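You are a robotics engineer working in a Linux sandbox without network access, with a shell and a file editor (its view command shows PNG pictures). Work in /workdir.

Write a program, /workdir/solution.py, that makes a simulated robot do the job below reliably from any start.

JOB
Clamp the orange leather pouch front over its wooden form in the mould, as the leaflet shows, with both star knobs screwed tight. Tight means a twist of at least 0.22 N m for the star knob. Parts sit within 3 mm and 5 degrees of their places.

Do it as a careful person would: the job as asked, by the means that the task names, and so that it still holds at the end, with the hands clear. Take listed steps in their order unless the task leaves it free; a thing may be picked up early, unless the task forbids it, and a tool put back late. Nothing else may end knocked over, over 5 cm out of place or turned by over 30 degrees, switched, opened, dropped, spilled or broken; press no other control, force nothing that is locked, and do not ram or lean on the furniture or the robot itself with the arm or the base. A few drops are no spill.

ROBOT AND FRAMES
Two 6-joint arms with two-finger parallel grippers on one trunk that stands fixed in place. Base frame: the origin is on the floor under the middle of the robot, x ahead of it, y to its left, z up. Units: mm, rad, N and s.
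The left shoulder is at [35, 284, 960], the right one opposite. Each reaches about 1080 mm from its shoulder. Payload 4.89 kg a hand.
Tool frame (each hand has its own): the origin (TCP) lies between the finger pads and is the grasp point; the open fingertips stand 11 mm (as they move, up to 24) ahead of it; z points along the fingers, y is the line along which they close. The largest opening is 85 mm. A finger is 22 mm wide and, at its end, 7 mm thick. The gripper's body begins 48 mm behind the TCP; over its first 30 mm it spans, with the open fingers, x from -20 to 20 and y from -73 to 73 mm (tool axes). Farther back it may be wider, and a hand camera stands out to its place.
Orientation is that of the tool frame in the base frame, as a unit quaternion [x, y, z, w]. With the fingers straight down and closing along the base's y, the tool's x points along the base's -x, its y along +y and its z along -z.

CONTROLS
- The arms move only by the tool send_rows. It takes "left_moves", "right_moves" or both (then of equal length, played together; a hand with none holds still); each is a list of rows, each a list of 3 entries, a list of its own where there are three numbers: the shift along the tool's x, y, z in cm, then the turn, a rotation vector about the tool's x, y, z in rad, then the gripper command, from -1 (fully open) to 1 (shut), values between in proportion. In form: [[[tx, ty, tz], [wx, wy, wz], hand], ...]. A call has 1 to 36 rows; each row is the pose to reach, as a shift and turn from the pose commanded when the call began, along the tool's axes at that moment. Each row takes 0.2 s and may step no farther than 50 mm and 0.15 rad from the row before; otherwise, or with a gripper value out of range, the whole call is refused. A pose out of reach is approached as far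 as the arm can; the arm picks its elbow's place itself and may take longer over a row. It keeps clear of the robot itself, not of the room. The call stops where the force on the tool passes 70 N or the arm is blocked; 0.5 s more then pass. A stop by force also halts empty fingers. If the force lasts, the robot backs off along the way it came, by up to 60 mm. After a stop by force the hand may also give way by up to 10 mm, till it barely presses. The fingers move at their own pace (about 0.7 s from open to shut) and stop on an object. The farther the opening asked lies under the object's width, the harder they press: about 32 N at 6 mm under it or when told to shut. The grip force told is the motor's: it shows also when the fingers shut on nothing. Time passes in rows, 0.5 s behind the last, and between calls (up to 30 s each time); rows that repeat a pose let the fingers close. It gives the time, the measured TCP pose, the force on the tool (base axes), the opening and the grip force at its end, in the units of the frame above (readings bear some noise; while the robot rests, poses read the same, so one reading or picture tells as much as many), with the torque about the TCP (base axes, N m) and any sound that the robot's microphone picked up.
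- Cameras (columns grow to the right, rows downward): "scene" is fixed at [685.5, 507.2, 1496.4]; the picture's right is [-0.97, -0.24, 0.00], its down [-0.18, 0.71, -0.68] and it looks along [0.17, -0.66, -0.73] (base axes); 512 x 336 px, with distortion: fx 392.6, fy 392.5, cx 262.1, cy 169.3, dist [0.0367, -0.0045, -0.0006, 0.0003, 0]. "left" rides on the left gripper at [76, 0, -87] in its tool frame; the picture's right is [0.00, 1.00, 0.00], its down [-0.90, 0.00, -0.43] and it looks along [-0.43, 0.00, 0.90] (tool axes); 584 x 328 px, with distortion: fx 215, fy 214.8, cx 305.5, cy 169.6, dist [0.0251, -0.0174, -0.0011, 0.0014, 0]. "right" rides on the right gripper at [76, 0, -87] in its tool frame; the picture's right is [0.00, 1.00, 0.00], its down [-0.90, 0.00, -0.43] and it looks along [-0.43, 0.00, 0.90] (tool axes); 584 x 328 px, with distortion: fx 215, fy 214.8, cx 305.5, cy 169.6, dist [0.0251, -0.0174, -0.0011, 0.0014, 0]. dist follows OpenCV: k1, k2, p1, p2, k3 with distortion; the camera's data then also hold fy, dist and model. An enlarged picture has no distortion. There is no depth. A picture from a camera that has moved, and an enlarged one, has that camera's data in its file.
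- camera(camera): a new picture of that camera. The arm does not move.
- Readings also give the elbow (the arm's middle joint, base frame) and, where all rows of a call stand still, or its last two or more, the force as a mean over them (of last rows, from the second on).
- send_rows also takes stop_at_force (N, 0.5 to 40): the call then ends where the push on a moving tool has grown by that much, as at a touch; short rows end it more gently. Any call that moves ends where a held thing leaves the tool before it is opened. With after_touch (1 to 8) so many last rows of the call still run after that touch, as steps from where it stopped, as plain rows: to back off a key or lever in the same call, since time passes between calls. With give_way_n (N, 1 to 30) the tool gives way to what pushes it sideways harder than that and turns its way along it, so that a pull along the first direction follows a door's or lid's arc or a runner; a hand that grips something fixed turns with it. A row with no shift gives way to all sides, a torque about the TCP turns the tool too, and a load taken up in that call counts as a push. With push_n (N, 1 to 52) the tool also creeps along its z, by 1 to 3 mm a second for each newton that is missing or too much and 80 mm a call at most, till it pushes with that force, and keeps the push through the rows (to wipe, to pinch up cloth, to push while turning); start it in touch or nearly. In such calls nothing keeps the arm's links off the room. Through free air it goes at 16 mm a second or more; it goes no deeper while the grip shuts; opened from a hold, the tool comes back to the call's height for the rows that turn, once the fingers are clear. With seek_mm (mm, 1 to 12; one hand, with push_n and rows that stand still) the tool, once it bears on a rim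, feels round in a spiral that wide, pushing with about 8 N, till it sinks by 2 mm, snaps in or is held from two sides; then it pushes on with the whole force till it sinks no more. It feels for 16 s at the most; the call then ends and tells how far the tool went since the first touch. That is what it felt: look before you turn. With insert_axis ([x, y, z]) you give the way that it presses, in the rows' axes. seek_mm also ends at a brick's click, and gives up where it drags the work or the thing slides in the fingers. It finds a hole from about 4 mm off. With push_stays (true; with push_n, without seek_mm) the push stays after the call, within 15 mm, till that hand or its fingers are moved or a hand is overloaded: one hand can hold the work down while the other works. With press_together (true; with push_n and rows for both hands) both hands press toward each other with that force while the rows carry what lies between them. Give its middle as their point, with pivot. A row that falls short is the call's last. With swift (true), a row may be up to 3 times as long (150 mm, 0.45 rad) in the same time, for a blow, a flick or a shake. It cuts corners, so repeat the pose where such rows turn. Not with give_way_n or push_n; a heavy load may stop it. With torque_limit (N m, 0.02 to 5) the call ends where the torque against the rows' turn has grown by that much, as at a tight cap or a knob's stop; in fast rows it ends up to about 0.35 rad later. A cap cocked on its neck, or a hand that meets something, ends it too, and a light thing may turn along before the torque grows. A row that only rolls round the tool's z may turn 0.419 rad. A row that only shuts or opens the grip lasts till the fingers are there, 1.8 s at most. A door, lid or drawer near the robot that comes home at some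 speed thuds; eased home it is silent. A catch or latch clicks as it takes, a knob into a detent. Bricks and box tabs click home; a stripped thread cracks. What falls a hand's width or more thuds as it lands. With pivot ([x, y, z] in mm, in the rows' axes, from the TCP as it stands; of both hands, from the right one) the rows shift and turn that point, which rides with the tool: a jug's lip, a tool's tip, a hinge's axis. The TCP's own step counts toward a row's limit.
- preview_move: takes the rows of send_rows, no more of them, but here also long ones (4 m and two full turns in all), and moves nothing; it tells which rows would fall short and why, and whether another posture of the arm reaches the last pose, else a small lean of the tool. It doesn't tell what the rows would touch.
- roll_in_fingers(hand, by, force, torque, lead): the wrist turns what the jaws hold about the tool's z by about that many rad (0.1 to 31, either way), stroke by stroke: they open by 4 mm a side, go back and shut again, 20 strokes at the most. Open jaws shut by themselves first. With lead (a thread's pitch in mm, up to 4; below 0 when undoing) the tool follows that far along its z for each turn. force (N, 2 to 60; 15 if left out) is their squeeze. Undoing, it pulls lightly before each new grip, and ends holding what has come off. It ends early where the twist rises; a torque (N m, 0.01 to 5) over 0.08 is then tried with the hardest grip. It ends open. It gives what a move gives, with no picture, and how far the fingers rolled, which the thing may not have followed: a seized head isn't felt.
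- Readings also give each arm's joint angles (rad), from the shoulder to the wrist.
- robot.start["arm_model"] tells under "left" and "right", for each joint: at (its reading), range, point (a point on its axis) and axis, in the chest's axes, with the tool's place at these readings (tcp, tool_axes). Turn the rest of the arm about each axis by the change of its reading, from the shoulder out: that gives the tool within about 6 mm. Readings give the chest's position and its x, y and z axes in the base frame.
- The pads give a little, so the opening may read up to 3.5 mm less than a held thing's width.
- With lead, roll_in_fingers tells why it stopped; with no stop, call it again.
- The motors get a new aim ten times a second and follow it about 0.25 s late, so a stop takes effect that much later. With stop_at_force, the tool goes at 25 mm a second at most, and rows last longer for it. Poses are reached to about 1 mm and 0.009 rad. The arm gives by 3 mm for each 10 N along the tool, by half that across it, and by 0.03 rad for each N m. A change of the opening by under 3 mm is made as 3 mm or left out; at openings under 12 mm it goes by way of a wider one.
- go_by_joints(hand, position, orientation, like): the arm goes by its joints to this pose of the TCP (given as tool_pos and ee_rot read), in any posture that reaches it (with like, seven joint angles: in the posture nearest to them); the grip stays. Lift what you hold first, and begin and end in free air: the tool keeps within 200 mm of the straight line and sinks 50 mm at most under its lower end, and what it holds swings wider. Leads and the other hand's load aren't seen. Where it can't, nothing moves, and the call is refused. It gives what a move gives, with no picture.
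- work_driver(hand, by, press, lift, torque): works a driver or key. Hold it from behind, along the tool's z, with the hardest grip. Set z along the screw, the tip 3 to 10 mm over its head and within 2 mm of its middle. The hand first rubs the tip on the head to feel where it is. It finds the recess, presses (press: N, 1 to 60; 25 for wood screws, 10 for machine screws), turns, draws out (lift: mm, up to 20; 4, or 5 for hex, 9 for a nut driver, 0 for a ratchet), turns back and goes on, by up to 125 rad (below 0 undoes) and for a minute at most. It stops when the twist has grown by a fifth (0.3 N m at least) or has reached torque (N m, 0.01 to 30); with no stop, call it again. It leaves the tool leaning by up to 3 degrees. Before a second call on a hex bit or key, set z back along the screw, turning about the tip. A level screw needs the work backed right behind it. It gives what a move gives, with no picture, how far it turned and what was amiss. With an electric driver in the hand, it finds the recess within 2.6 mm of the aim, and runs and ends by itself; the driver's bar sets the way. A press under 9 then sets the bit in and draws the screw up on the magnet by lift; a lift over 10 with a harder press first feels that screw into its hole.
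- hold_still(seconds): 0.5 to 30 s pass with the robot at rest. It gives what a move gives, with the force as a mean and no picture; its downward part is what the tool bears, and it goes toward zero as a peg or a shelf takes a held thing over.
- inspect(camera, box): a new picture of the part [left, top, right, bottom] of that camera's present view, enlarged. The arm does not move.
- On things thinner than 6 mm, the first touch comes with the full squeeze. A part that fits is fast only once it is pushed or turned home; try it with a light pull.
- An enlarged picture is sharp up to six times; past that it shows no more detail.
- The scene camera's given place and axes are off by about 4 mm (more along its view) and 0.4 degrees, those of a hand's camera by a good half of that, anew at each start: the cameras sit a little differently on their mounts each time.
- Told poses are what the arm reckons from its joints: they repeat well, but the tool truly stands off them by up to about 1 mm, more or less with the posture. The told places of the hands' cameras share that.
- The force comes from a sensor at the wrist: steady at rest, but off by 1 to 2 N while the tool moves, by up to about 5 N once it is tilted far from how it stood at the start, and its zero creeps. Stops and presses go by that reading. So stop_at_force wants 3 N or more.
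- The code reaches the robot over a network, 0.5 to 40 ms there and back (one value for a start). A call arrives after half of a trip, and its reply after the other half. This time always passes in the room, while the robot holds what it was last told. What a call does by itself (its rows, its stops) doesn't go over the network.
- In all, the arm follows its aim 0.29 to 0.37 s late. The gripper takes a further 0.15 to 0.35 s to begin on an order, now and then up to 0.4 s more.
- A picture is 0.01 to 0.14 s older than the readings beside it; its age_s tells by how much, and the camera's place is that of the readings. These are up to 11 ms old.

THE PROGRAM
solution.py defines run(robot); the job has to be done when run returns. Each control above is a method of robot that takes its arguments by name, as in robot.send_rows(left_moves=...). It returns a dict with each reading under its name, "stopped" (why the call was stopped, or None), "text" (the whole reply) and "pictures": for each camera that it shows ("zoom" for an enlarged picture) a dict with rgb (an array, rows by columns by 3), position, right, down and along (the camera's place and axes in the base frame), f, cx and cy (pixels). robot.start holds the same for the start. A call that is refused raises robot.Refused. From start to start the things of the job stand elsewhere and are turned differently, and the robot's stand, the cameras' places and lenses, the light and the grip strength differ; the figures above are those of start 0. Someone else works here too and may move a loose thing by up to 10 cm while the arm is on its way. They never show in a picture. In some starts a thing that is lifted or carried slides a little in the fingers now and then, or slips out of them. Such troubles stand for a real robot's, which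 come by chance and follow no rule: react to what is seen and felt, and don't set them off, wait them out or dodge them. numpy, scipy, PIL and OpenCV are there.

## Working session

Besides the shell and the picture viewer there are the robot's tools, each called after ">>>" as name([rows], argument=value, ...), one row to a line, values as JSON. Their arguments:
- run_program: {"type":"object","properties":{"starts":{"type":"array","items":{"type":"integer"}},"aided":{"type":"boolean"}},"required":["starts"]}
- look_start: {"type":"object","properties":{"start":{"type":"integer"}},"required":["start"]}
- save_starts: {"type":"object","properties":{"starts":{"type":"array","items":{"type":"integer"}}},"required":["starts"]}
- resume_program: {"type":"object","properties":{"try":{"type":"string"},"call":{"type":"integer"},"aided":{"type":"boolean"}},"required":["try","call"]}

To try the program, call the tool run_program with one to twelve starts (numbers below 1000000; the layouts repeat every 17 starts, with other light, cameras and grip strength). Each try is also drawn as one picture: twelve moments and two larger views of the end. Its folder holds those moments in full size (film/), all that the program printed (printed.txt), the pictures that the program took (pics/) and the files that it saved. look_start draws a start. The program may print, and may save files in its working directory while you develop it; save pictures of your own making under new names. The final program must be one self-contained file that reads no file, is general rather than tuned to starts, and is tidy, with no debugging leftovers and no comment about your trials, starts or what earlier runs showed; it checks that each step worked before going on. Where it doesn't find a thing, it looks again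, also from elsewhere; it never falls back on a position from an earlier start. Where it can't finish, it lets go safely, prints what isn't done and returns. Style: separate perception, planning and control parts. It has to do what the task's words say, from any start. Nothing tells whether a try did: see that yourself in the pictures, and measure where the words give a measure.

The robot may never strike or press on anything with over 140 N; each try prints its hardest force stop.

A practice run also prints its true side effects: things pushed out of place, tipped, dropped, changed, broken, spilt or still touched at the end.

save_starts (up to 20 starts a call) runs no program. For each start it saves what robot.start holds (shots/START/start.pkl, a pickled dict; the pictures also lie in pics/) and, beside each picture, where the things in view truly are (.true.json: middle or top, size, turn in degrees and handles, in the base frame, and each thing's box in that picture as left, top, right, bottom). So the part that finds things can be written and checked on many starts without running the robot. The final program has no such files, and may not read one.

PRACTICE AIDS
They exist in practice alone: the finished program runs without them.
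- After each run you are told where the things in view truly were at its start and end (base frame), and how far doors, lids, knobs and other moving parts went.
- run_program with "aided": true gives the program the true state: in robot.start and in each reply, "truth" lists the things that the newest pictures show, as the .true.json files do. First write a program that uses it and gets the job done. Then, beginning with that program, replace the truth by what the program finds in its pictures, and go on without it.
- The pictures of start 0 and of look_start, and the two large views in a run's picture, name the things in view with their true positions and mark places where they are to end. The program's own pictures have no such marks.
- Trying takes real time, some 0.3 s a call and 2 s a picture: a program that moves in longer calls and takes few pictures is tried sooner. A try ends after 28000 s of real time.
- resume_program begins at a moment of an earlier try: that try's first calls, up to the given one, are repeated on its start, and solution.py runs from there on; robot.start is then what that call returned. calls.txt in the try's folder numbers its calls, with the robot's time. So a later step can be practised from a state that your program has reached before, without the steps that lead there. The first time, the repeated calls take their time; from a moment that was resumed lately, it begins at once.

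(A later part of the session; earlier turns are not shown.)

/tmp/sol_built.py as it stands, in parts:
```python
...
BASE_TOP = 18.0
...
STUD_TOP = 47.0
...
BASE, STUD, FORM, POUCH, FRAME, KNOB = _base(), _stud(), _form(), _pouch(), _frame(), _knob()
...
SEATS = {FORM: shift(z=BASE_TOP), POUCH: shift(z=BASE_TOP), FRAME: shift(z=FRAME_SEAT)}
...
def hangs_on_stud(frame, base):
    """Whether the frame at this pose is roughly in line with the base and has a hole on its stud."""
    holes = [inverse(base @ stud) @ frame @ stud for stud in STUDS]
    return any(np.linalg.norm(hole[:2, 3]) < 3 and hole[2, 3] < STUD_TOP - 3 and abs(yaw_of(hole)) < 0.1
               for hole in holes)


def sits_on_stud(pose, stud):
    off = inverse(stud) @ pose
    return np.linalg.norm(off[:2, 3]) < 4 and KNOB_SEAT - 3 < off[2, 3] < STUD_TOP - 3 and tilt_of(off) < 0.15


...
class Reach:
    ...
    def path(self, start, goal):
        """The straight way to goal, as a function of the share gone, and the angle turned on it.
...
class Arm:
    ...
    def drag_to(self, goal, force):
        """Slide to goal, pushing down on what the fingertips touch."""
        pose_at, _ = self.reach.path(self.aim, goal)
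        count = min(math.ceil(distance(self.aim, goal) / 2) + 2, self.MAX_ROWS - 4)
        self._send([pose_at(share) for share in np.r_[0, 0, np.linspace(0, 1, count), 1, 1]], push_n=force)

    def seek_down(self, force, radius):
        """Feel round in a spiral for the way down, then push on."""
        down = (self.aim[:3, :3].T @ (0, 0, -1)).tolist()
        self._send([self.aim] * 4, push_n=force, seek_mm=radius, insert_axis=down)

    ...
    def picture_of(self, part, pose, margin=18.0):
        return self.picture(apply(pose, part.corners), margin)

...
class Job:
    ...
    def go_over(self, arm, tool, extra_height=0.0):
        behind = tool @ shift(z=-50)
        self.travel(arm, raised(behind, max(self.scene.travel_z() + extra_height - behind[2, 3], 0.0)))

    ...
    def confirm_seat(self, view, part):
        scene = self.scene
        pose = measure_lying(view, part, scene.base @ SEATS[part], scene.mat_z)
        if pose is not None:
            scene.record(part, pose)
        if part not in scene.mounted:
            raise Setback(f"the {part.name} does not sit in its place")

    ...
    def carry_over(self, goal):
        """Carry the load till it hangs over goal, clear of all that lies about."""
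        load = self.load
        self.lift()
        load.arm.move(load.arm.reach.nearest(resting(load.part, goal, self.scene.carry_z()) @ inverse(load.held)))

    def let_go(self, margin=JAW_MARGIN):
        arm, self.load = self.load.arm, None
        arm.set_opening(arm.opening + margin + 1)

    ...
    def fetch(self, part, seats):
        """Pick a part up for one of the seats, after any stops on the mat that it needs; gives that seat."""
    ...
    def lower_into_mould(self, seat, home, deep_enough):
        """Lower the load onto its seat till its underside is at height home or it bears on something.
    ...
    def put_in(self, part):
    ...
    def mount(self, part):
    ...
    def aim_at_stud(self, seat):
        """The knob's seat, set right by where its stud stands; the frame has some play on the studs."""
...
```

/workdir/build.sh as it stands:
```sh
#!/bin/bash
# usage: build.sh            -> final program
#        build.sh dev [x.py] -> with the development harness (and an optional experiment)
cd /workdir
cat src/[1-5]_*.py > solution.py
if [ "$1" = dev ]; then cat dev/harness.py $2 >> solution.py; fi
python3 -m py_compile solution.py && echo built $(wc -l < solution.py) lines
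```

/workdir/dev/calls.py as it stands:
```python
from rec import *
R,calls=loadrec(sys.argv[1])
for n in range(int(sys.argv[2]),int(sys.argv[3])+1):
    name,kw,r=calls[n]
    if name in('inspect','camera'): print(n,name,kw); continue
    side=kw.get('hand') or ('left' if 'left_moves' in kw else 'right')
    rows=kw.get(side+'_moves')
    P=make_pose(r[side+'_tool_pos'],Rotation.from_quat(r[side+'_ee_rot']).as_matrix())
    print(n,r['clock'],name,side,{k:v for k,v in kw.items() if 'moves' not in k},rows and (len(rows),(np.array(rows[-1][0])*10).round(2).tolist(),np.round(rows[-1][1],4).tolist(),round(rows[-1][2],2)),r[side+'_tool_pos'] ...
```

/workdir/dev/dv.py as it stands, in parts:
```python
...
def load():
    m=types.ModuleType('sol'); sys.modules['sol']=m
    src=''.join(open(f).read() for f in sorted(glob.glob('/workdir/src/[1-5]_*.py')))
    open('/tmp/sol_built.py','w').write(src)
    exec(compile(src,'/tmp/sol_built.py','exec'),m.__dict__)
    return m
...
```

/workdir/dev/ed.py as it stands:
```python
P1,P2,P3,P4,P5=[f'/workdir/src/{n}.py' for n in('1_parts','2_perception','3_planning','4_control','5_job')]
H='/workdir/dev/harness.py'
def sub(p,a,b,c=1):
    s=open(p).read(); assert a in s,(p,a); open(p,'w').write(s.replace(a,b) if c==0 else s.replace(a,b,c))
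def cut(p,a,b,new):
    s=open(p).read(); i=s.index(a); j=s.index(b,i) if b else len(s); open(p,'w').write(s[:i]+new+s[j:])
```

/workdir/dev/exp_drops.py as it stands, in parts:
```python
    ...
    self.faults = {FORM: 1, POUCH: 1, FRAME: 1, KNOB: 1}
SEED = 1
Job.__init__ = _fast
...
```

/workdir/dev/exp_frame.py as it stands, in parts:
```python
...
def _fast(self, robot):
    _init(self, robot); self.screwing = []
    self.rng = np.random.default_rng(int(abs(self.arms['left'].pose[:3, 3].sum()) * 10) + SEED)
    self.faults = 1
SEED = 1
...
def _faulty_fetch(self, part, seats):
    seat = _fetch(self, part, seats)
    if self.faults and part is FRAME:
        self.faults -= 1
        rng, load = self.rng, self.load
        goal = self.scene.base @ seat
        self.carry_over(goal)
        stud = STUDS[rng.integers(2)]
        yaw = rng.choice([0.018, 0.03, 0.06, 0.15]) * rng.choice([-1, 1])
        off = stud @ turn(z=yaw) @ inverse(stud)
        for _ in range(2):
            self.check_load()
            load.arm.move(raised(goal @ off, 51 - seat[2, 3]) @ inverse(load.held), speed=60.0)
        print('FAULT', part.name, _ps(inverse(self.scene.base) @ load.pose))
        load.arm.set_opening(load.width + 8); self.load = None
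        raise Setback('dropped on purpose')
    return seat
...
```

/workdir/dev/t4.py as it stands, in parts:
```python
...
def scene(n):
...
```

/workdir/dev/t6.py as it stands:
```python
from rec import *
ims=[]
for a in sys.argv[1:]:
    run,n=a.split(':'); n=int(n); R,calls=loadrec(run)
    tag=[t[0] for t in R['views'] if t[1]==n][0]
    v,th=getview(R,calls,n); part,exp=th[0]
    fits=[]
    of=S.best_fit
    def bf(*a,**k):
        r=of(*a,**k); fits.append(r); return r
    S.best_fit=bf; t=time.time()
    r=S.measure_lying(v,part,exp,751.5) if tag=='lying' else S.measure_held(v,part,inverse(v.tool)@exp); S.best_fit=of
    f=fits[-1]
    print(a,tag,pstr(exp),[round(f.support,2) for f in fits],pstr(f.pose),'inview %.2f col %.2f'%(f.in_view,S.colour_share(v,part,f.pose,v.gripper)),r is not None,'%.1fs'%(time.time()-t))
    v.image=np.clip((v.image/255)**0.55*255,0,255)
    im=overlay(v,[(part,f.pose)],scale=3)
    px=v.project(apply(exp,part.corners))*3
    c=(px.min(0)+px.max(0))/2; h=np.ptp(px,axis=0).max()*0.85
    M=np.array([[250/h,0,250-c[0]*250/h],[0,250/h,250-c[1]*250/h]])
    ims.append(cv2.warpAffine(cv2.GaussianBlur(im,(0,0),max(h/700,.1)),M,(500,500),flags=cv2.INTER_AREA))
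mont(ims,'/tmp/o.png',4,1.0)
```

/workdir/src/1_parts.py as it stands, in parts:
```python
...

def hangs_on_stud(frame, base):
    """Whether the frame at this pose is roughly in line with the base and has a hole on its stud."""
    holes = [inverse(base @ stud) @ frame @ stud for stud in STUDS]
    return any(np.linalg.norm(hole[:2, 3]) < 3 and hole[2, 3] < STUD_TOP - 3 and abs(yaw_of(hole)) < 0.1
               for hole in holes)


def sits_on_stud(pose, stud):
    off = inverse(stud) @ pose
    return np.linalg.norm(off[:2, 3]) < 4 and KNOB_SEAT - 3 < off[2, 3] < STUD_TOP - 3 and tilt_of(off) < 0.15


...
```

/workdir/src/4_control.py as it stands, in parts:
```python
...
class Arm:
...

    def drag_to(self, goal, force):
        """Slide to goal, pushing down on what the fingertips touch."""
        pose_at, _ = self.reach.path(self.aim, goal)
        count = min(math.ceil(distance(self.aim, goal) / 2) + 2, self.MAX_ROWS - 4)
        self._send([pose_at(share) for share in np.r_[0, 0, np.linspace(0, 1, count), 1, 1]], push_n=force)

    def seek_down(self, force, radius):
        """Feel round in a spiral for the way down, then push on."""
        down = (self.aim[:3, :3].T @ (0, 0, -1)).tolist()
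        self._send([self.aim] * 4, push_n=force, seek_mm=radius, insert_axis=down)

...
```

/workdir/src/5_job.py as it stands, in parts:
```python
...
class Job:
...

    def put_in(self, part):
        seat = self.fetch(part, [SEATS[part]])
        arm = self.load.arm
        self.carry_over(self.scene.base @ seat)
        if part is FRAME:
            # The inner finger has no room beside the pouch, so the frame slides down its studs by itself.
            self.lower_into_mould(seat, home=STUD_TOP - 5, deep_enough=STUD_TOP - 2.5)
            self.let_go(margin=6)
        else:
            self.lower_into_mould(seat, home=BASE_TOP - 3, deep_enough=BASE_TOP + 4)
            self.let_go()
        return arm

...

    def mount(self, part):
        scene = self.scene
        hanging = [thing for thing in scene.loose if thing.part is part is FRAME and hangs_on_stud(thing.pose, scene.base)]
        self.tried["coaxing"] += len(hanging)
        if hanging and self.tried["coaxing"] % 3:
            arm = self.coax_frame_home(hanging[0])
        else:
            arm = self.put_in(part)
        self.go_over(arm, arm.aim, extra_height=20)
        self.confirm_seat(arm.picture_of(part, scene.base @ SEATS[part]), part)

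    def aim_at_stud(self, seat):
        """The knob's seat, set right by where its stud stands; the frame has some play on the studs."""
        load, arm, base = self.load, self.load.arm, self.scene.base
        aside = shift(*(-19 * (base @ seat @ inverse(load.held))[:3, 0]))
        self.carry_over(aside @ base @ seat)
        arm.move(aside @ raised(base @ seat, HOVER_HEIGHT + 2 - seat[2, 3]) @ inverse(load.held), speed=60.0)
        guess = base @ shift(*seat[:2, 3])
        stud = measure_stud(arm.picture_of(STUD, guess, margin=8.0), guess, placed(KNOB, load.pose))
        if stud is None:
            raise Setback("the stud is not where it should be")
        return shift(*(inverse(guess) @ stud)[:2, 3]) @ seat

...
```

```bash
cd /workdir && mkdir -p keep/src_018 && cp src/* keep/src_018/ && cat > /tmp/e1.py <<'EOF'
import sys; sys.path.insert(0,'/workdir/dev')
from ed import *
cut(P1,"def hangs_on_stud(","def sits_on_stud(","")
cut(P4,"    def drag_to(","    def seek_down(","")
cut(P5,"    def put_in(","    def aim_at_stud(",'''    def mount(self, part):
        seat = self.fetch(part, [SEATS[part]])
        arm = self.load.arm
        self.carry_over(self.scene.base @ seat)
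        if part is FRAME:
            # The inner finger has no room beside the pouch, so the frame slides down its studs by itself.
            self.lower_into_mould(seat, home=STUD_TOP - 5, deep_enough=STUD_TOP - 2.5)
            self.let_go(margin=6)
        else:
            self.lower_into_mould(seat, home=BASE_TOP - 3, deep_enough=BASE_TOP + 4)
            self.let_go()
        self.go_over(arm, arm.aim, extra_height=20)
        self.confirm_seat(arm.picture_of(part, self.scene.base @ seat), part)

''')
EOF
python3 /tmp/e1.py; sed -i '/coax_frame_home/d' dev/exp_frame.py dev/exp_drops.py
python3 - <<'EOF'
p='/workdir/dev/exp_frame.py'
s=open(p).read()
s=s.replace("self.faults = 1","self.faults = 2").replace("SEED = 1","SEED = 2").replace("rng.choice([0.018, 0.03, 0.06, 0.15])","rng.choice([0.018, 0.025, 0.035, 0.06, 0.1])")
open(p,'w').write(s)
EOF
./build.sh dev dev/exp_frame.py
```

```text
built 1843 lines
```

>>> run_program(starts=[1,2,4,6,7,9,10,12,14,16,24,17])

```text
start 1: the program ran to its end; ended at 252 s after 166 calls; force stops 0; side effects: none; picture: runs/019_start1/film.png
truly, at the start (base frame, mm): mould base middle [828.0, -192.0, 775.0], turned -96.0 degrees; pouch form middle [691.0, 92.0, 764.0], turned -90.0 degrees; moulded pouch front middle [796.0, 92.0, 766.0], turned -90.0 degrees; clamp frame middle [696.0, -378.0, 768.0], turned -90.0 degrees; star knob middle [801.0, -338.0, 764.0], turned -90.0 degrees; star knob middle [805.0, -403.0, 764.0], turned -122.0 degrees; pouch mould board middle [731.0, -128.0, 751.0], turned -90.0 degrees
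truly, at the end (base frame, mm): mould base middle [828.0, -192.0, 775.0], turned -96.0 degrees; pouch form middle [828.0, -192.0, 782.0], turned -97.0 degrees; moulded pouch front middle [828.0, -192.0, 784.0], turned -97.0 degrees; clamp frame middle [828.0, -192.0, 779.0], turned -97.0 degrees; star knob middle [801.0, -338.0, 764.0], turned -90.0 degrees; star knob middle [805.0, -403.0, 764.0], turned -122.0 degrees
[71] FAULT clamp frame (0.3 -1.2 50.5 yaw 1.1 tilt 0.3)
[72] Setback: dropped on purpose.
[79]    on mould: clamp frame (0.4 -0.1 35.0 yaw 1.1 tilt 8.5)
[115] FAULT clamp frame (-0.3 8.7 50.8 yaw -5.4 tilt 0.2)
[116] Setback: dropped on purpose.
[123]    on mould: clamp frame (0.6 3.2 34.9 yaw -2.5 tilt 8.6)
[166] Done: the pouch front is clamped over its form and both star knobs are tight.

start 2: the program ran to its end; ended at 250 s after 149 calls; force stops 0; side effects: none; picture: runs/019_start2/film.png
truly, at the start (base frame, mm): mould base middle [766.0, -134.0, 775.0], turned -104.0 degrees; pouch form middle [791.0, 92.0, 764.0], turned -90.0 degrees; moulded pouch front middle [896.0, 92.0, 766.0], turned -90.0 degrees; clamp frame middle [796.0, -378.0, 768.0], turned -90.0 degrees; star knob middle [901.0, -338.0, 764.0], turned -90.0 degrees; star knob middle [901.0, -418.0, 764.0], turned -90.0 degrees
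truly, at the end (base frame, mm): mould base middle [766.0, -134.0, 775.0], turned -104.0 degrees; pouch form middle [766.0, -134.0, 782.0], turned -104.0 degrees; moulded pouch front middle [766.0, -134.0, 784.0], turned -104.0 degrees; clamp frame middle [766.0, -133.0, 779.0], turned -104.0 degrees; star knob middle [901.0, -338.0, 764.0], turned -90.0 degrees; star knob middle [901.0, -418.0, 764.0], turned -90.0 degrees
[75] FAULT clamp frame (-0.2 3.0 50.9 yaw -1.8 tilt 0.2)
[76] Setback: dropped on purpose.
[83]    on mould: clamp frame (0.6 3.0 35.1 yaw -1.7 tilt 8.5)
[119] Setback: the clamp frame is not to be seen in the fingers.
[149] Done: the pouch front is clamped over its form and both star knobs are tight.

start 4: the program ran to its end; ended at 329 s after 209 calls; force stops 0; side effects: none; picture: runs/019_start4/film.png
truly, at the start (base frame, mm): mould base middle [670.0, -24.0, 775.0], turned 127.0 degrees; pouch form middle [693.0, 187.0, 764.0], turned -22.0 degrees; moulded pouch front middle [806.0, 179.0, 766.0], turned -90.0 degrees; clamp frame middle [703.0, -290.0, 768.0], turned -90.0 degrees; star knob middle [809.0, -251.0, 764.0], turned -90.0 degrees; star knob middle [808.0, -331.0, 764.0], turned -90.0 degrees; pouch mould board middle [740.0, -40.0, 751.0], turned -90.0 degrees
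truly, at the end (base frame, mm): mould base middle [670.0, -24.0, 775.0], turned 127.0 degrees; pouch form middle [670.0, -23.0, 782.0], turned 127.0 degrees; moulded pouch front middle [670.0, -23.0, 784.0], turned 127.0 degrees; clamp frame middle [671.0, -24.0, 779.0], turned 127.0 degrees; star knob middle [809.0, -251.0, 764.0], turned -90.0 degrees; star knob middle [808.0, -331.0, 764.0], turned -90.0 degrees
[25] Setback: the part slipped out of the fingers.
[37]    on mould: form (62.5 -66.4 16.7 yaw -56.5 tilt 17.2)
[118] FAULT clamp frame (0.2 -3.4 51.5 yaw -1.9 tilt 0.2)
[119] Setback: dropped on purpose.
[126]    on mould: clamp frame (1.4 -2.1 35.1 yaw -2.1 tilt 8.8)
[140] Setback: the part slipped out of the fingers.
[158]    on mould: clamp frame (28.9 -53.8 26.9 yaw 0.8 tilt 30.7)
[192] FAULT clamp frame (0.2 1.1 50.5 yaw -0.9 tilt 0.3)
[193] Setback: dropped on purpose.
[209] Done: the pouch front is clamped over its form and both star knobs are tight.

start 6: the program ran to its end; ended at 290 s after 171 calls; force stops 0; side effects: none; picture: runs/019_start6/film.png
truly, at the start (base frame, mm): mould base middle [625.0, -6.0, 775.0], turned 103.0 degrees; pouch form middle [641.0, 192.0, 764.0], turned -90.0 degrees; moulded pouch front middle [746.0, 192.0, 766.0], turned -90.0 degrees; clamp frame middle [646.0, -278.0, 768.0], turned -90.0 degrees; star knob middle [751.0, -238.0, 764.0], turned -90.0 degrees; star knob middle [751.0, -318.0, 764.0], turned -90.0 degrees; pouch mould leaflet middle [973.0, 47.0, 873.0], turned -85.0 degrees; pouch mould board middle [681.0, -28.0, 751.0], turned -90.0 degrees
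truly, at the end (base frame, mm): mould base middle [625.0, -6.0, 775.0], turned 103.0 degrees; pouch form middle [625.0, -6.0, 782.0], turned 103.0 degrees; moulded pouch front middle [625.0, -7.0, 784.0], turned 103.0 degrees; clamp frame middle [626.0, -7.0, 779.0], turned 103.0 degrees; star knob middle [751.0, -238.0, 764.0], turned -90.0 degrees; star knob middle [751.0, -318.0, 764.0], turned -90.0 degrees
[76] FAULT clamp frame (0.1 3.0 51.1 yaw -1.9 tilt 0.1)
[77] Setback: dropped on purpose.
[84]    on mould: clamp frame (0.0 3.4 34.7 yaw -2.0 tilt 8.8)
[120] FAULT clamp frame (-0.2 2.9 51.4 yaw 1.9 tilt 0.2)
[121] Setback: dropped on purpose.
[128]    on mould: clamp frame (-0.5 3.1 34.8 yaw 1.9 tilt 8.7)
[171] Done: the pouch front is clamped over its form and both star knobs are tight.

start 7: the program ran to its end; ended at 362 s after 234 calls; force stops 0; side effects: none; picture: runs/019_start7/film.png
truly, at the start (base frame, mm): mould base middle [859.0, -158.0, 775.0], turned -91.0 degrees; pouch form middle [801.0, 63.0, 764.0], turned -91.0 degrees; moulded pouch front middle [906.0, 62.0, 766.0], turned -91.0 degrees; clamp frame middle [801.0, -407.0, 768.0], turned -91.0 degrees; star knob middle [903.0, -378.0, 764.0], turned 59.0 degrees; star knob middle [908.0, -467.0, 764.0], turned 38.0 degrees
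truly, at the end (base frame, mm): mould base middle [859.0, -158.0, 775.0], turned -91.0 degrees; pouch form middle [859.0, -158.0, 782.0], turned -91.0 degrees; moulded pouch front middle [858.0, -158.0, 784.0], turned -90.0 degrees; clamp frame middle [859.0, -158.0, 779.0], turned -90.0 degrees; star knob middle [903.0, -378.0, 764.0], turned 59.0 degrees; star knob middle [908.0, -467.0, 764.0], turned 38.0 degrees
[23] Setback: the part slipped out of the fingers.
[116] FAULT clamp frame (-0.1 2.1 50.9 yaw 1.0 tilt 0.2)
[117] Setback: dropped on purpose.
[124]    on mould: clamp frame (0.0 0.8 34.1 yaw 0.9 tilt 8.7)
[155] Setback: the part slipped out of the fingers.
[184] FAULT clamp frame (-0.5 -2.6 50.8 yaw -1.6 tilt 0.2)
[185] Setback: dropped on purpose.
[192]    on mould: clamp frame (-0.1 -2.2 34.3 yaw -1.8 tilt 8.7)
[234] Done: the pouch front is clamped over its form and both star knobs are tight.

start 9: the program ran to its end; ended at 404 s after 266 calls; force stops 0; side effects: none; picture: runs/019_start9/film.png
truly, at the start (base frame, mm): mould base middle [744.0, -130.0, 775.0], turned -109.0 degrees; pouch form middle [641.0, 92.0, 764.0], turned -90.0 degrees; moulded pouch front middle [746.0, 92.0, 766.0], turned -90.0 degrees; clamp frame middle [646.0, -378.0, 768.0], turned -90.0 degrees; star knob middle [751.0, -338.0, 764.0], turned -90.0 degrees; star knob middle [745.0, -411.0, 764.0], turned -166.0 degrees; pouch mould board middle [681.0, -128.0, 751.0], turned -90.0 degrees
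truly, at the end (base frame, mm): mould base middle [744.0, -130.0, 775.0], turned -109.0 degrees; pouch form middle [745.0, -130.0, 782.0], turned -109.0 degrees; moulded pouch front middle [745.0, -130.0, 784.0], turned -109.0 degrees; clamp frame middle [744.0, -130.0, 779.0], turned -109.0 degrees; star knob middle [751.0, -338.0, 764.0], turned -90.0 degrees; star knob middle [745.0, -411.0, 764.0], turned -166.0 degrees
[23] Setback: the part slipped out of the fingers.
[50] Setback: the part slipped out of the fingers.
[75] Setback: the part slipped out of the fingers.
[150] FAULT clamp frame (0.1 1.4 50.9 yaw -0.6 tilt 0.3)
[151] Setback: dropped on purpose.
[158]    on mould: clamp frame (0.8 2.5 35.1 yaw -1.0 tilt 8.6)
[170] Setback: the part slipped out of the fingers.
[178]    on mould: clamp frame (0.8 1.2 35.0 yaw -1.6 tilt 8.6)
[215] FAULT clamp frame (0.0 9.1 50.8 yaw 5.7 tilt 0.3)
[216] Setback: dropped on purpose.
[223]    on mould: clamp frame (0.5 2.3 34.3 yaw 2.2 tilt 8.8)
[266] Done: the pouch front is clamped over its form and both star knobs are tight.

start 10: the program ran to its end; ended at 189 s after 136 calls; force stops 0; side effects: none; picture: runs/019_start10/film.png
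truly, at the start (base frame, mm): mould base middle [641.0, -74.0, 775.0], turned -63.0 degrees; pouch form middle [647.0, 134.0, 764.0], turned -89.0 degrees; moulded pouch front middle [752.0, 135.0, 766.0], turned -89.0 degrees; clamp frame middle [657.0, -336.0, 768.0], turned -89.0 degrees; star knob middle [761.0, -295.0, 764.0], turned -89.0 degrees; star knob middle [772.0, -352.0, 764.0], turned -13.0 degrees; pouch mould board middle [689.0, -85.0, 751.0], turned -89.0 degrees
truly, at the end (base frame, mm): mould base middle [641.0, -74.0, 775.0], turned -63.0 degrees; pouch form middle [642.0, -74.0, 782.0], turned -64.0 degrees; moulded pouch front middle [642.0, -74.0, 784.0], turned -64.0 degrees; clamp frame middle [642.0, -74.0, 779.0], turned -63.0 degrees; star knob middle [761.0, -295.0, 764.0], turned -89.0 degrees; star knob middle [772.0, -352.0, 764.0], turned -13.0 degrees
[72] FAULT clamp frame (-0.4 8.2 51.1 yaw 5.5 tilt 0.1)
[73] Setback: dropped on purpose.
[83]    on mould: clamp frame (-3.7 5.6 46.0 yaw 2.5 tilt 29.5)
[119] FAULT clamp frame (0.0 -1.6 51.0 yaw -0.9 tilt 0.4)
[120] Setback: dropped on purpose.
[136] Done: the pouch front is clamped over its form and both star knobs are tight.

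start 12: the program ran to its end; ended at 298 s after 173 calls; force stops 0; side effects: none; picture: runs/019_start12/film.png
truly, at the start (base frame, mm): mould base middle [839.0, 54.0, 775.0], turned 93.0 degrees; pouch form middle [691.0, 292.0, 764.0], turned -90.0 degrees; moulded pouch front middle [807.0, 285.0, 766.0], turned -77.0 degrees; clamp frame middle [696.0, -178.0, 768.0], turned -90.0 degrees; star knob middle [801.0, -138.0, 764.0], turned -90.0 degrees; star knob middle [816.0, -235.0, 764.0], turned 155.0 degrees; pouch mould board middle [731.0, 72.0, 751.0], turned -90.0 degrees
truly, at the end (base frame, mm): mould base middle [839.0, 54.0, 775.0], turned 93.0 degrees; pouch form middle [839.0, 54.0, 782.0], turned 93.0 degrees; moulded pouch front middle [838.0, 54.0, 784.0], turned 93.0 degrees; clamp frame middle [838.0, 54.0, 779.0], turned 93.0 degrees; star knob middle [801.0, -138.0, 764.0], turned -90.0 degrees; star knob middle [816.0, -235.0, 764.0], turned 155.0 degrees
[78] FAULT clamp frame (-0.7 3.1 51.0 yaw 1.7 tilt 0.2)
[79] Setback: dropped on purpose.
[86]    on mould: clamp frame (-0.5 2.8 34.3 yaw 2.1 tilt 8.8)
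[122] FAULT clamp frame (-0.6 8.6 51.5 yaw 5.5 tilt 0.2)
[123] Setback: dropped on purpose.
[130]    on mould: clamp frame (0.2 7.7 39.8 yaw 5.6 tilt 9.8)
[173] Done: the pouch front is clamped over its form and both star knobs are tight.

start 14: the program ran to its end; ended at 355 s after 212 calls; force stops 0; side effects: none; picture: runs/019_start14/film.png
truly, at the start (base frame, mm): mould base middle [777.0, -117.0, 775.0], turned -128.0 degrees; pouch form middle [674.0, 80.0, 764.0], turned -88.0 degrees; moulded pouch front middle [802.0, 88.0, 766.0], turned 85.0 degrees; clamp frame middle [694.0, -389.0, 768.0], turned -88.0 degrees; star knob middle [798.0, -346.0, 764.0], turned -88.0 degrees; star knob middle [800.0, -426.0, 764.0], turned -88.0 degrees; pouch mould board middle [721.0, -138.0, 751.0], turned -88.0 degrees
truly, at the end (base frame, mm): mould base middle [772.0, -121.0, 775.0], turned -127.0 degrees; pouch form middle [773.0, -122.0, 782.0], turned -127.0 degrees; moulded pouch front middle [773.0, -122.0, 784.0], turned -126.0 degrees; clamp frame middle [772.0, -122.0, 779.0], turned -127.0 degrees; star knob middle [798.0, -346.0, 764.0], turned -88.0 degrees; star knob middle [800.0, -426.0, 764.0], turned -88.0 degrees
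[21] Setback: the form is not to be seen in the fingers.
[30] Setback: the form is no longer where it was.
[89] FAULT clamp frame (0.3 -5.4 50.3 yaw -3.1 tilt 0.3)
[90] Setback: dropped on purpose.
[97]    on mould: clamp frame (5.5 -8.2 42.4 yaw -2.7 tilt 10.8)
[105] Setback: the fingers met something on the way down to the clamp frame.
[119] Setback: the clamp frame is caught on the mould.
[132] Setback: the clamp frame is caught on the mould.
[146] Setback: the clamp frame is caught on the mould.
[160] Setback: the clamp frame is caught on the mould.
[195] FAULT clamp frame (0.6 2.1 50.9 yaw 1.1 tilt 0.2)
[196] Setback: dropped on purpose.
[212] Done: the pouch front is clamped over its form and both star knobs are tight.

start 16: the program ran to its end; ended at 333 s after 190 calls; force stops 0; side effects: none; picture: runs/019_start16/film.png
truly, at the start (base frame, mm): mould base middle [721.0, -174.0, 775.0], turned 2.0 degrees; pouch form middle [733.0, 111.0, 764.0], turned -173.0 degrees; moulded pouch front middle [846.0, 92.0, 766.0], turned -90.0 degrees; clamp frame middle [746.0, -378.0, 768.0], turned -90.0 degrees; star knob middle [851.0, -338.0, 764.0], turned -90.0 degrees; star knob middle [851.0, -418.0, 764.0], turned -90.0 degrees; pouch mould board middle [781.0, -128.0, 751.0], turned -90.0 degrees
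truly, at the end (base frame, mm): mould base middle [721.0, -174.0, 775.0], turned 2.0 degrees; pouch form middle [721.0, -174.0, 782.0], turned 2.0 degrees; moulded pouch front middle [721.0, -175.0, 784.0], turned 2.0 degrees; clamp frame middle [721.0, -175.0, 779.0], turned 2.0 degrees; star knob middle [851.0, -338.0, 764.0], turned -90.0 degrees; star knob middle [851.0, -418.0, 764.0], turned -90.0 degrees
[22] Setback: the form is not to be seen in the fingers.
[34] Setback: the form is no longer where it was.
[95] FAULT clamp frame (-0.2 2.7 50.8 yaw 1.4 tilt 0.1)
[96] Setback: dropped on purpose.
[103]    on mould: clamp frame (-0.3 1.5 35.1 yaw 1.3 tilt 7.7)
[139] FAULT clamp frame (-0.0 -1.9 50.7 yaw 1.3 tilt 0.3)
[140] Setback: dropped on purpose.
[147]    on mould: clamp frame (-2.0 -2.2 40.5 yaw 1.4 tilt 9.6)
[190] Done: the pouch front is clamped over its form and both star knobs are tight.

start 24: the program ran to its end; ended at 287 s after 185 calls; force stops 0; side effects: none; picture: runs/019_start24/film.png
truly, at the start (base frame, mm): mould base middle [859.0, -158.0, 775.0], turned -91.0 degrees; pouch form middle [801.0, 63.0, 764.0], turned -91.0 degrees; moulded pouch front middle [906.0, 62.0, 766.0], turned -91.0 degrees; clamp frame middle [801.0, -407.0, 768.0], turned -91.0 degrees; star knob middle [903.0, -378.0, 764.0], turned 59.0 degrees; star knob middle [908.0, -467.0, 764.0], turned 38.0 degrees; pouch mould board middle [839.0, -158.0, 751.0], turned -91.0 degrees
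truly, at the end (base frame, mm): mould base middle [859.0, -158.0, 775.0], turned -91.0 degrees; pouch form middle [858.0, -158.0, 782.0], turned -91.0 degrees; moulded pouch front middle [858.0, -158.0, 784.0], turned -91.0 degrees; clamp frame middle [859.0, -158.0, 779.0], turned -91.0 degrees; star knob middle [903.0, -378.0, 764.0], turned 59.0 degrees; star knob middle [908.0, -467.0, 764.0], turned 38.0 degrees
[89] FAULT clamp frame (0.2 -5.3 50.8 yaw -3.4 tilt 0.2)
[90] Setback: dropped on purpose.
[97]    on mould: clamp frame (-0.8 -3.8 34.3 yaw -2.4 tilt 8.7)
[134] FAULT clamp frame (-0.4 9.0 50.6 yaw 5.5 tilt 0.1)
[135] Setback: dropped on purpose.
[142]    on mould: clamp frame (-0.6 6.1 40.5 yaw 5.3 tilt 11.4)
[185] Done: the pouch front is clamped over its form and both star knobs are tight.

start 17: the program ran to its end; ended at 317 s after 187 calls; force stops 0; side effects: none; picture: runs/019_start17/film.png
truly, at the start (base frame, mm): mould base middle [838.0, -60.0, 775.0], turned -38.0 degrees; pouch form middle [796.0, 145.0, 764.0], turned -90.0 degrees; moulded pouch front middle [901.0, 146.0, 766.0], turned -90.0 degrees; clamp frame middle [803.0, -325.0, 768.0], turned -90.0 degrees; star knob middle [908.0, -284.0, 764.0], turned -90.0 degrees; star knob middle [928.0, -373.0, 764.0], turned -151.0 degrees; pouch mould board middle [837.0, -75.0, 751.0], turned -90.0 degrees
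truly, at the end (base frame, mm): mould base middle [838.0, -60.0, 775.0], turned -38.0 degrees; pouch form middle [838.0, -59.0, 782.0], turned -38.0 degrees; moulded pouch front middle [839.0, -59.0, 784.0], turned -38.0 degrees; clamp frame middle [838.0, -59.0, 779.0], turned -38.0 degrees; star knob middle [908.0, -284.0, 764.0], turned -90.0 degrees; star knob middle [928.0, -373.0, 764.0], turned -151.0 degrees
[41] Setback: the fingers met something on the way down to the pouch front.
[50] Setback: the pouch front is no longer where it was.
[89] FAULT clamp frame (-0.8 -2.6 50.8 yaw 2.0 tilt 0.1)
[90] Setback: dropped on purpose.
[97]    on mould: clamp frame (-0.0 -1.6 35.3 yaw 1.7 tilt 8.7)
[135] FAULT clamp frame (0.0 -5.3 50.9 yaw 3.4 tilt 0.1)
[136] Setback: dropped on purpose.
[143]    on mould: clamp frame (1.3 -3.3 35.1 yaw 1.9 tilt 8.7)
[187] Done: the pouch front is clamped over its form and both star knobs are tight.
```

```bash
cd /workdir && sed -n '/^\[ 97/,/^\[175/p' runs/019_start14/log.txt | cut -c1-215 | grep -v "star knob"; sed -n '/^\[113/,/^\[122/p' runs/019_start2/log.txt | cut -c1-200; cd dev; python3 rec.py 019_start14 101 112 125 
```

```text
[ 97  146.7]   lying clamp frame guess (791.3 -108.2 752.0 yaw 55.0 tilt 0.0) -> (765.8 -117.4 794.3 yaw -130.7 tilt 10.8)
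[ 97  146.7]    on mould: clamp frame (5.5 -8.2 42.4 yaw -2.7 tilt 10.8)
[ 99  146.7] PLAN clamp frame right into_mould=False cost 5.75 grasp [  5. -39.  28.] lean 0.01 goal (685.0 -25.0 752.0 yaw -135.0 tilt 0.0)
[102  156.2]   lying clamp frame guess (765.8 -117.4 794.3 yaw -130.7 tilt 10.8) -> (774.4 -116.2 786.7 yaw -130.3 tilt 9.3)
[105  162.8]    ~ send_rows right [744.8, -91.8, 820.4] F [-0.3, 0.7, 2.6] T [-0.09, 0.01, -0.02] gap 35.9 ['stopped in row 11 (right hand): TOUCH']
[105  162.8] Setback: the fingers met something on the way down to the clamp frame.
[106  164.4] PLAN clamp frame left into_mould=False cost 7.90 grasp [79. -0. 26.] lean 0.16 goal (685.0 -25.0 752.0 yaw -135.0 tilt 0.0)
[110  176.2]   lying clamp frame guess (774.4 -116.2 786.7 yaw -130.3 tilt 9.3) -> (776.1 -116.2 786.8 yaw -130.5 tilt 8.8)
[114  182.4]   held clamp frame tool-in-part [77.8  0.7 26.8] change [ 0.2 -0.4  0.1] rot [-0.1 -0.   0. ]
[116  186.3]    ~ send_rows left [728.8, -171.4, 833.7] F [1.1, 2.2, -2.4] T [0.08, -0.01, 0.1] gap 52.2 ['stopped in row 6 (left hand): TOUCH']
[116  186.3]   felt True: part in base frame (-2.8 -1.1 42.2 yaw -2.6 tilt 9.3) F [ 1.1  2.2 -2.4]
[117  187.9]    ~ send_rows left [727.7, -172.5, 826.7] F [-0.3, -0.2, 1.6] T [0.31, -0.14, -0.02] gap 52.2 ['stopped in row 5 (left hand): TOUCH']
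[117  187.9]   felt True: part in base frame (-2.2 -1.2 37.1 yaw -2.6 tilt 7.8) F [-0.3 -0.2  1.6]
[119  190.9] Setback: the clamp frame is caught on the mould.
[119  190.9] PLAN clamp frame right into_mould=False cost 7.28 grasp [79. -0. 26.] lean 0.14 goal (685.0 -25.0 752.0 yaw -135.0 tilt 0.0)
[123  201.6]   lying clamp frame guess (776.0 -115.6 789.1 yaw -130.6 tilt 7.8) -> (774.1 -116.4 786.1 yaw -130.3 tilt 9.0)
[127  207.7]   held clamp frame tool-in-part [79.6  0.  24.9] change [-0.4  0.5  0.4] rot [ 0.1 -0.1 -0.1]
[129  212.1]    ~ send_rows right [725.1, -174.1, 833.9] F [-0.5, 0.2, -6.3] T [-0.68, 0.55, 0.04] gap 52.2 ['stopped in row 8 (right hand): TOUCH']
[129  212.1]   felt True: part in base frame (2.5 -2.4 42.2 yaw -2.1 tilt 11.1) F [-0.5  0.2 -6.3]
[130  213.0]    ~ send_rows right [725.0, -174.7, 832.9] F [-2.0, -2.4, -2.5] T [-0.29, 0.27, -0.01] gap 52.2 ['stopped in row 2 (right hand): TOUCH']
[130  213.0]   felt True: part in base frame (2.8 -1.9 41.6 yaw -2.2 tilt 10.7) F [-2.  -2.4 -2.5]
[132  216.5] Setback: the clamp frame is caught on the mould.
[132  216.5] PLAN clamp frame left into_mould=False cost 7.02 grasp [  5. -39.  28.] lean 0.01 goal (685.0 -25.0 752.0 yaw -135.0 tilt 0.0)
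[136  227.0]   lying clamp frame guess (772.3 -119.1 793.5 yaw -130.1 tilt 10.7) -> (772.2 -120.1 787.4 yaw -130.2 tilt 8.9)
[140  233.3]   held clamp frame tool-in-part [  7.2 -37.9  32.3] change [-0.8 -0.  -0.2] rot [ 0.1 -0.1  0.1]
[141  234.9]    ~ send_rows left [741.9, -97.0, 820.5] F [-0.9, 1.2, 2.8] T [-0.1, -0.03, -0.01] gap 36.3 ['stopped in row 2 (left hand): TOUCH']
[143  239.0]    ~ send_rows left [741.2, -96.5, 836.4] F [-1.6, -0.6, -2.8] T [0.16, 0.03, -0.02] gap 21.5 ['stopped in row 10 (left hand): TOUCH']
[143  239.0]   felt True: part in base frame (2.0 -3.3 50.3 yaw -2.2 tilt 8.9) F [-1.6 -0.6 -2.8]
[144  240.5]    ~ send_rows left [741.0, -98.1, 829.7] F [-1.3, -0.4, -1.9] T [-0.04, 0.09, 0.0] gap 21.8 ['stopped in row 5 (left hand): TOUCH']
[144  240.5]   felt True: part in base frame (3.4 -2.3 43.7 yaw -1.9 tilt 9.1) F [-1.3 -0.4 -1.9]
[146  243.5] Setback: the clamp frame is caught on the mould.
[146  243.5] PLAN clamp frame left into_mould=False cost 6.13 grasp [  5. -39.  28.] lean 0.04 goal (685.0 -25.0 752.0 yaw -135.0 tilt 0.0)
[150  255.4]   lying clamp frame guess (771.7 -119.3 795.7 yaw -129.9 tilt 9.1) -> (772.6 -120.2 787.0 yaw -129.2 tilt 8.6)
[154  261.8]   held clamp frame tool-in-part [  5.1 -36.8  33.6] change [ 0.2 -1.2 -0.5] rot [0.3 0.2 0.2]
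[155  263.6]    ~ send_rows left [742.6, -96.5, 820.7] F [-0.7, 1.0, 2.2] T [-0.09, 0.02, 0.0] gap 36.3 ['stopped in row 3 (left hand): TOUCH']
[157  267.5]    ~ send_rows left [743.3, -96.0, 835.9] F [0.9, 0.5, -0.5] T [-0.08, 0.13, 0.0] gap 0.0 ['stopped in row 9 (left hand): TOUCH']
[157  267.5]   felt True: part in base frame (2.4 -2.9 49.3 yaw -1.3 tilt 8.5) F [ 0.9  0.5 -0.5]
[158  269.4]    ~ send_rows left [743.4, -96.9, 823.7] F [0.3, 0.2, 1.0] T [-0.08, 0.02, 0.0] gap 0.0 ['stopped in row 7 (left hand): TOUCH']
[158  269.4]   felt True: part in base frame (3.1 -2.2 37.2 yaw -1.3 tilt 8.6) F [0.3 0.2 1. ]
[160  272.4] Setback: the clamp frame is caught on the mould.
[160  272.4] PLAN clamp frame right into_mould=False cost 7.28 grasp [79.  0. 26.] lean 0.15 goal (685.0 -25.0 752.0 yaw -135.0 tilt 0.0)
[164  286.2]   lying clamp frame guess (771.9 -119.2 789.1 yaw -129.2 tilt 8.6) -> (774.2 -123.4 786.7 yaw -124.3 tilt 8.8)
[168  292.3]   held clamp frame tool-in-part [79.8  0.5 26.1] change [-0.1  0.5 -0.1] rot [ 0.  -0.  -0.1]
[170  297.2]   felt False: part in base frame (5.9 2.9 63.6 yaw 3.3 tilt 9.1) F [ 0.5  0.5 -1.4]
[172  298.6]   held clamp frame tool-in-part [78.9 -0.2 26.7] change [0.2 0.2 0.3] rot [-0.6  0.4 -0.1]
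[174  300.9]   held clamp frame tool-in-part [78.8 -0.3 26.8] change [ 0.   0.  -0.1] rot [0. 0. 0.]
[176  307.6]    ~ send_rows right [629.9, -80.9, 779.3] F [0.4, 0.0, -1.1] T [-0.05, 0.08, 0.04] gap 52.2 ['stopped in row 24 (right hand): TOUCH']
[176  307.6]   felt True: part in base frame (-18.1 -128.0 0.6 yaw -7.0 tilt 0.1) F [ 0.4  0.  -1.1]
[178  310.8] PLAN clamp frame right into_mould=True cost 0.11 grasp [  0. -39.  26.] lean 0.00 goal (775.6 -118.1 773.0 yaw -127.9 tilt 0.0)
[181  315.8]   mould True (771.1 -122.1 752.0 yaw -126.5 tilt 0.0)
[181  315.8]   lying pouch front guess (771.1 -122.1 770.0 yaw -126.5 tilt 0.0) -> (772.2 -123.2 769.6 yaw -126.4 tilt 0.0)
[183  317.7]   lying clamp frame guess (685.7 -25.2 752.5 yaw -134.9 tilt 0.1) -> (689.8 -20.6 753.1 yaw -134.8 tilt 0.0)
[187  324.4]   held clamp frame tool-in-part [  1.  -39.4  26.5] change [-0.6  0.3 -0.3] rot [ 0.  -0.5 -0.1]
[190  327.9]   held clamp frame tool-in-part [  1.  -39.   26.7] change [ 0.  -0.4 -0.1] rot [-0.   0.1 -0. ]
[192  329.9]   held clamp frame tool-in-part [  1.  -38.9  26.7] change [-0. -0.  0.] rot [0.1 0.  0. ]
[194  331.6]   held clamp frame tool-in-part [  1.  -38.9  26.8] change [-0.   0.  -0.1] rot [0. 0. 0.]
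[195  333.1] FAULT clamp frame (0.6 2.1 50.9 yaw 1.1 tilt 0.2)
[196  334.5] Setback: dropped on purpose.
[203  343.1]   lying clamp frame guess (781.3 -118.2 752.0 yaw 55.0 tilt 0.0) -> (767.4 -123.2 773.2 yaw -126.6 tilt 0.0)
[210  348.6]   mould True (770.1 -122.1 752.0 yaw -126.8 tilt 0.0)
[212  354.6] END cpu 28.7Traceback (most recent call last):
  File "/workdir/dev/rec.py", line 34, in <module>
    show(a[0],ns,cols=1 if k==1 else 2 if k<=6 or col else 3,scale=0.7 if k<=6 else 0.5,colours=col)
    ~~~~^^^^^^^^^^^^^^^^^^^^^^^^^^^^^^^^^^^^^^^^^^^^^^^^^^^^^^^^^^^^^^^^^^^^^^^^^^^^^^^^^^^^^^^^^^^^
  File "/workdir/dev/rec.py", line 25, in show
    v,things=getview(R,calls,n)
             ~~~~~~~^^^^^^^^^^^
  File "/workdir/dev/rec.py", line 16, in getview
    p=getpic(calls,n); side=calls[n][1]['camera']
  File "/workdir/dev/rec.py", line 8, in getpic
    p=dict(list(calls[n][2]['pictures'].values())[0]); p['rgb']=cv2.imdecode(p['rgb'],1); return p
           ~~~~~~~~~~~~~~~~~~~~~~~~~~~~~~~~~~~~~~^^^
IndexError: list index out of range
```

View /tmp/o.png

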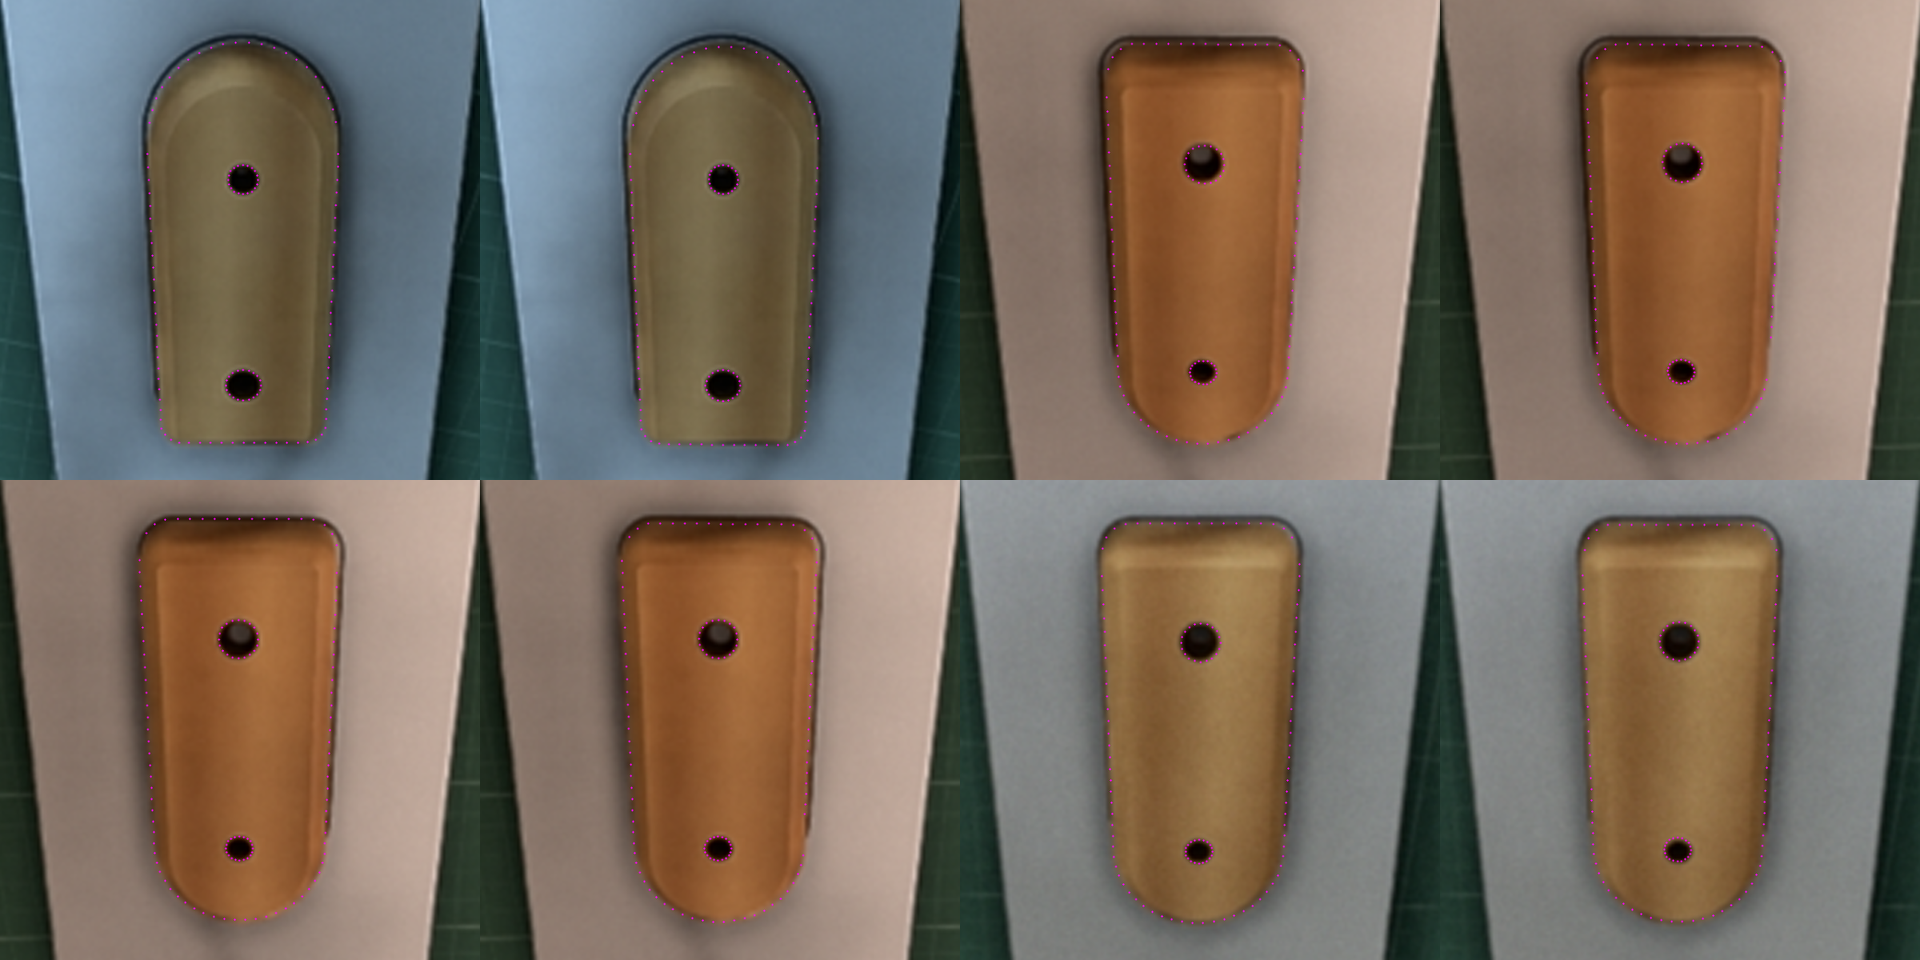

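```bash
cd /workdir && grep -E "^\[(11[0-9]|12[0-9]) " runs/019_start2/log.txt | cut -c1-200; cd dev; python3 rec.py 019_start2 115 117 119; python3 calls.py 019_start2 114 120 | cut -c1-250
```

```text
[112  183.5]   held clamp frame tool-in-part [ -0.4 -39.   26.2] change [ 0.1 -0.4 -0.3] rot [0.2 0.2 0.2]
[115  187.1]   held clamp frame tool-in-part [ -0.3 -39.1  26.1] change [0.2 0.1 0.1] rot [ 0.1 -0.1 -0.2]
[117  190.8]   held clamp frame tool-in-part [ -0.3 -39.1  26.2] change [ 0.   0.1 -0.1] rot [0.1 0.  0. ]
[119  192.5]   held clamp frame None
[119  192.5] Setback: the clamp frame is not to be seen in the fingers.
[123  203.9]    ~ send_rows left [762.0, 82.6, 778.9] F [-0.1, -0.2, -0.2] T [-0.08, -0.28, -0.04] gap 21.8 ['stopped in row 24 (left hand): TOUCH']
[123  203.9]   felt True: part in base frame (-241.8 -35.3 0.4 yaw 59.1 tilt 0.2) F [-0.1 -0.2 -0.2]
[125  207.7] PLAN clamp frame right into_mould=True cost 0.33 grasp [  0. -39.  26.] lean 0.00 goal (766.3 -132.9 773.4 yaw -103.8 tilt 0.0)
[129  216.5]   mould True (766.1 -134.5 752.8 yaw -104.0 tilt 0.0)
[129  216.5]   lying pouch front guess (766.1 -134.5 770.8 yaw -104.0 tilt 0.0) -> (767.5 -134.2 770.1 yaw -104.6 tilt 0.0)
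114 187.1 send_rows left {} (6, [-0.0, -0.0, -63.12], [0.0, 0.0, 0.0], 1.0) [761.4, 83.8, 842.4] [0.0026 0.0011] yaw 134.82 F [0.2, -0.2, -1.0] T [-0.02, 0.05, -0.01] gap 21.8 q6 -0.511
115 inspect {'camera': 'left', 'box': [231, 0, 584, 328]}
116 190.8 send_rows left {} (15, [-122.41, -170.07, 0.7], [0.0021, -0.0031, 1.0344], 1.0) [728.4, -123.4, 841.5] [-0.0016 -0.0012] yaw 76.03 F [0.3, -0.1, -1.2] T [0.02, 0.08, 0.0] gap 21.8 q6 -1.29
117 inspect {'camera': 'left', 'box': [233, 0, 584, 328]}
118 192.5 send_rows left {} (5, [-2.44, -5.24, 11.85], [0.0006, -0.0009, -0.0591], 1.0) [722.7, -124.4, 829.8] [-0.0031 -0.0025] yaw 78.97 F [0.0, 0.1, -1.0] T [0.0, 0.05, 0.0] gap 21.8 q6 -1.232
119 inspect {'camera': 'left', 'box': [233, 0, 584, 328]}
120 193.6 send_rows left {} (2, [0.0, 0.0, 0.0], [0.0, 0.0, 0.0], 1.0) [722.7, -124.3, 829.4] [-0.0031 -0.0025] yaw 78.97 F [0.1, 0.0, -0.9] T [0.01, 0.07, -0.01] gap 21.8 q6 -1.232
```

```bash
cd /workdir/dev; python3 t6.py 019_start2:117 019_start2:119
```

```text
019_start2:117 held (766.51 -131.79 815.13 yaw -103.68 tilt 0.13) [1.0] (766.56 -131.83 815.01 yaw -103.66 tilt 0.08) inview 0.48 col 0.45 True 0.0s
019_start2:119 held (761.18 -130.70 803.64 yaw -100.63 tilt 0.21) [1.0] (761.14 -130.70 803.70 yaw -100.66 tilt 0.24) inview 0.48 col 0.44 False 0.0s
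```

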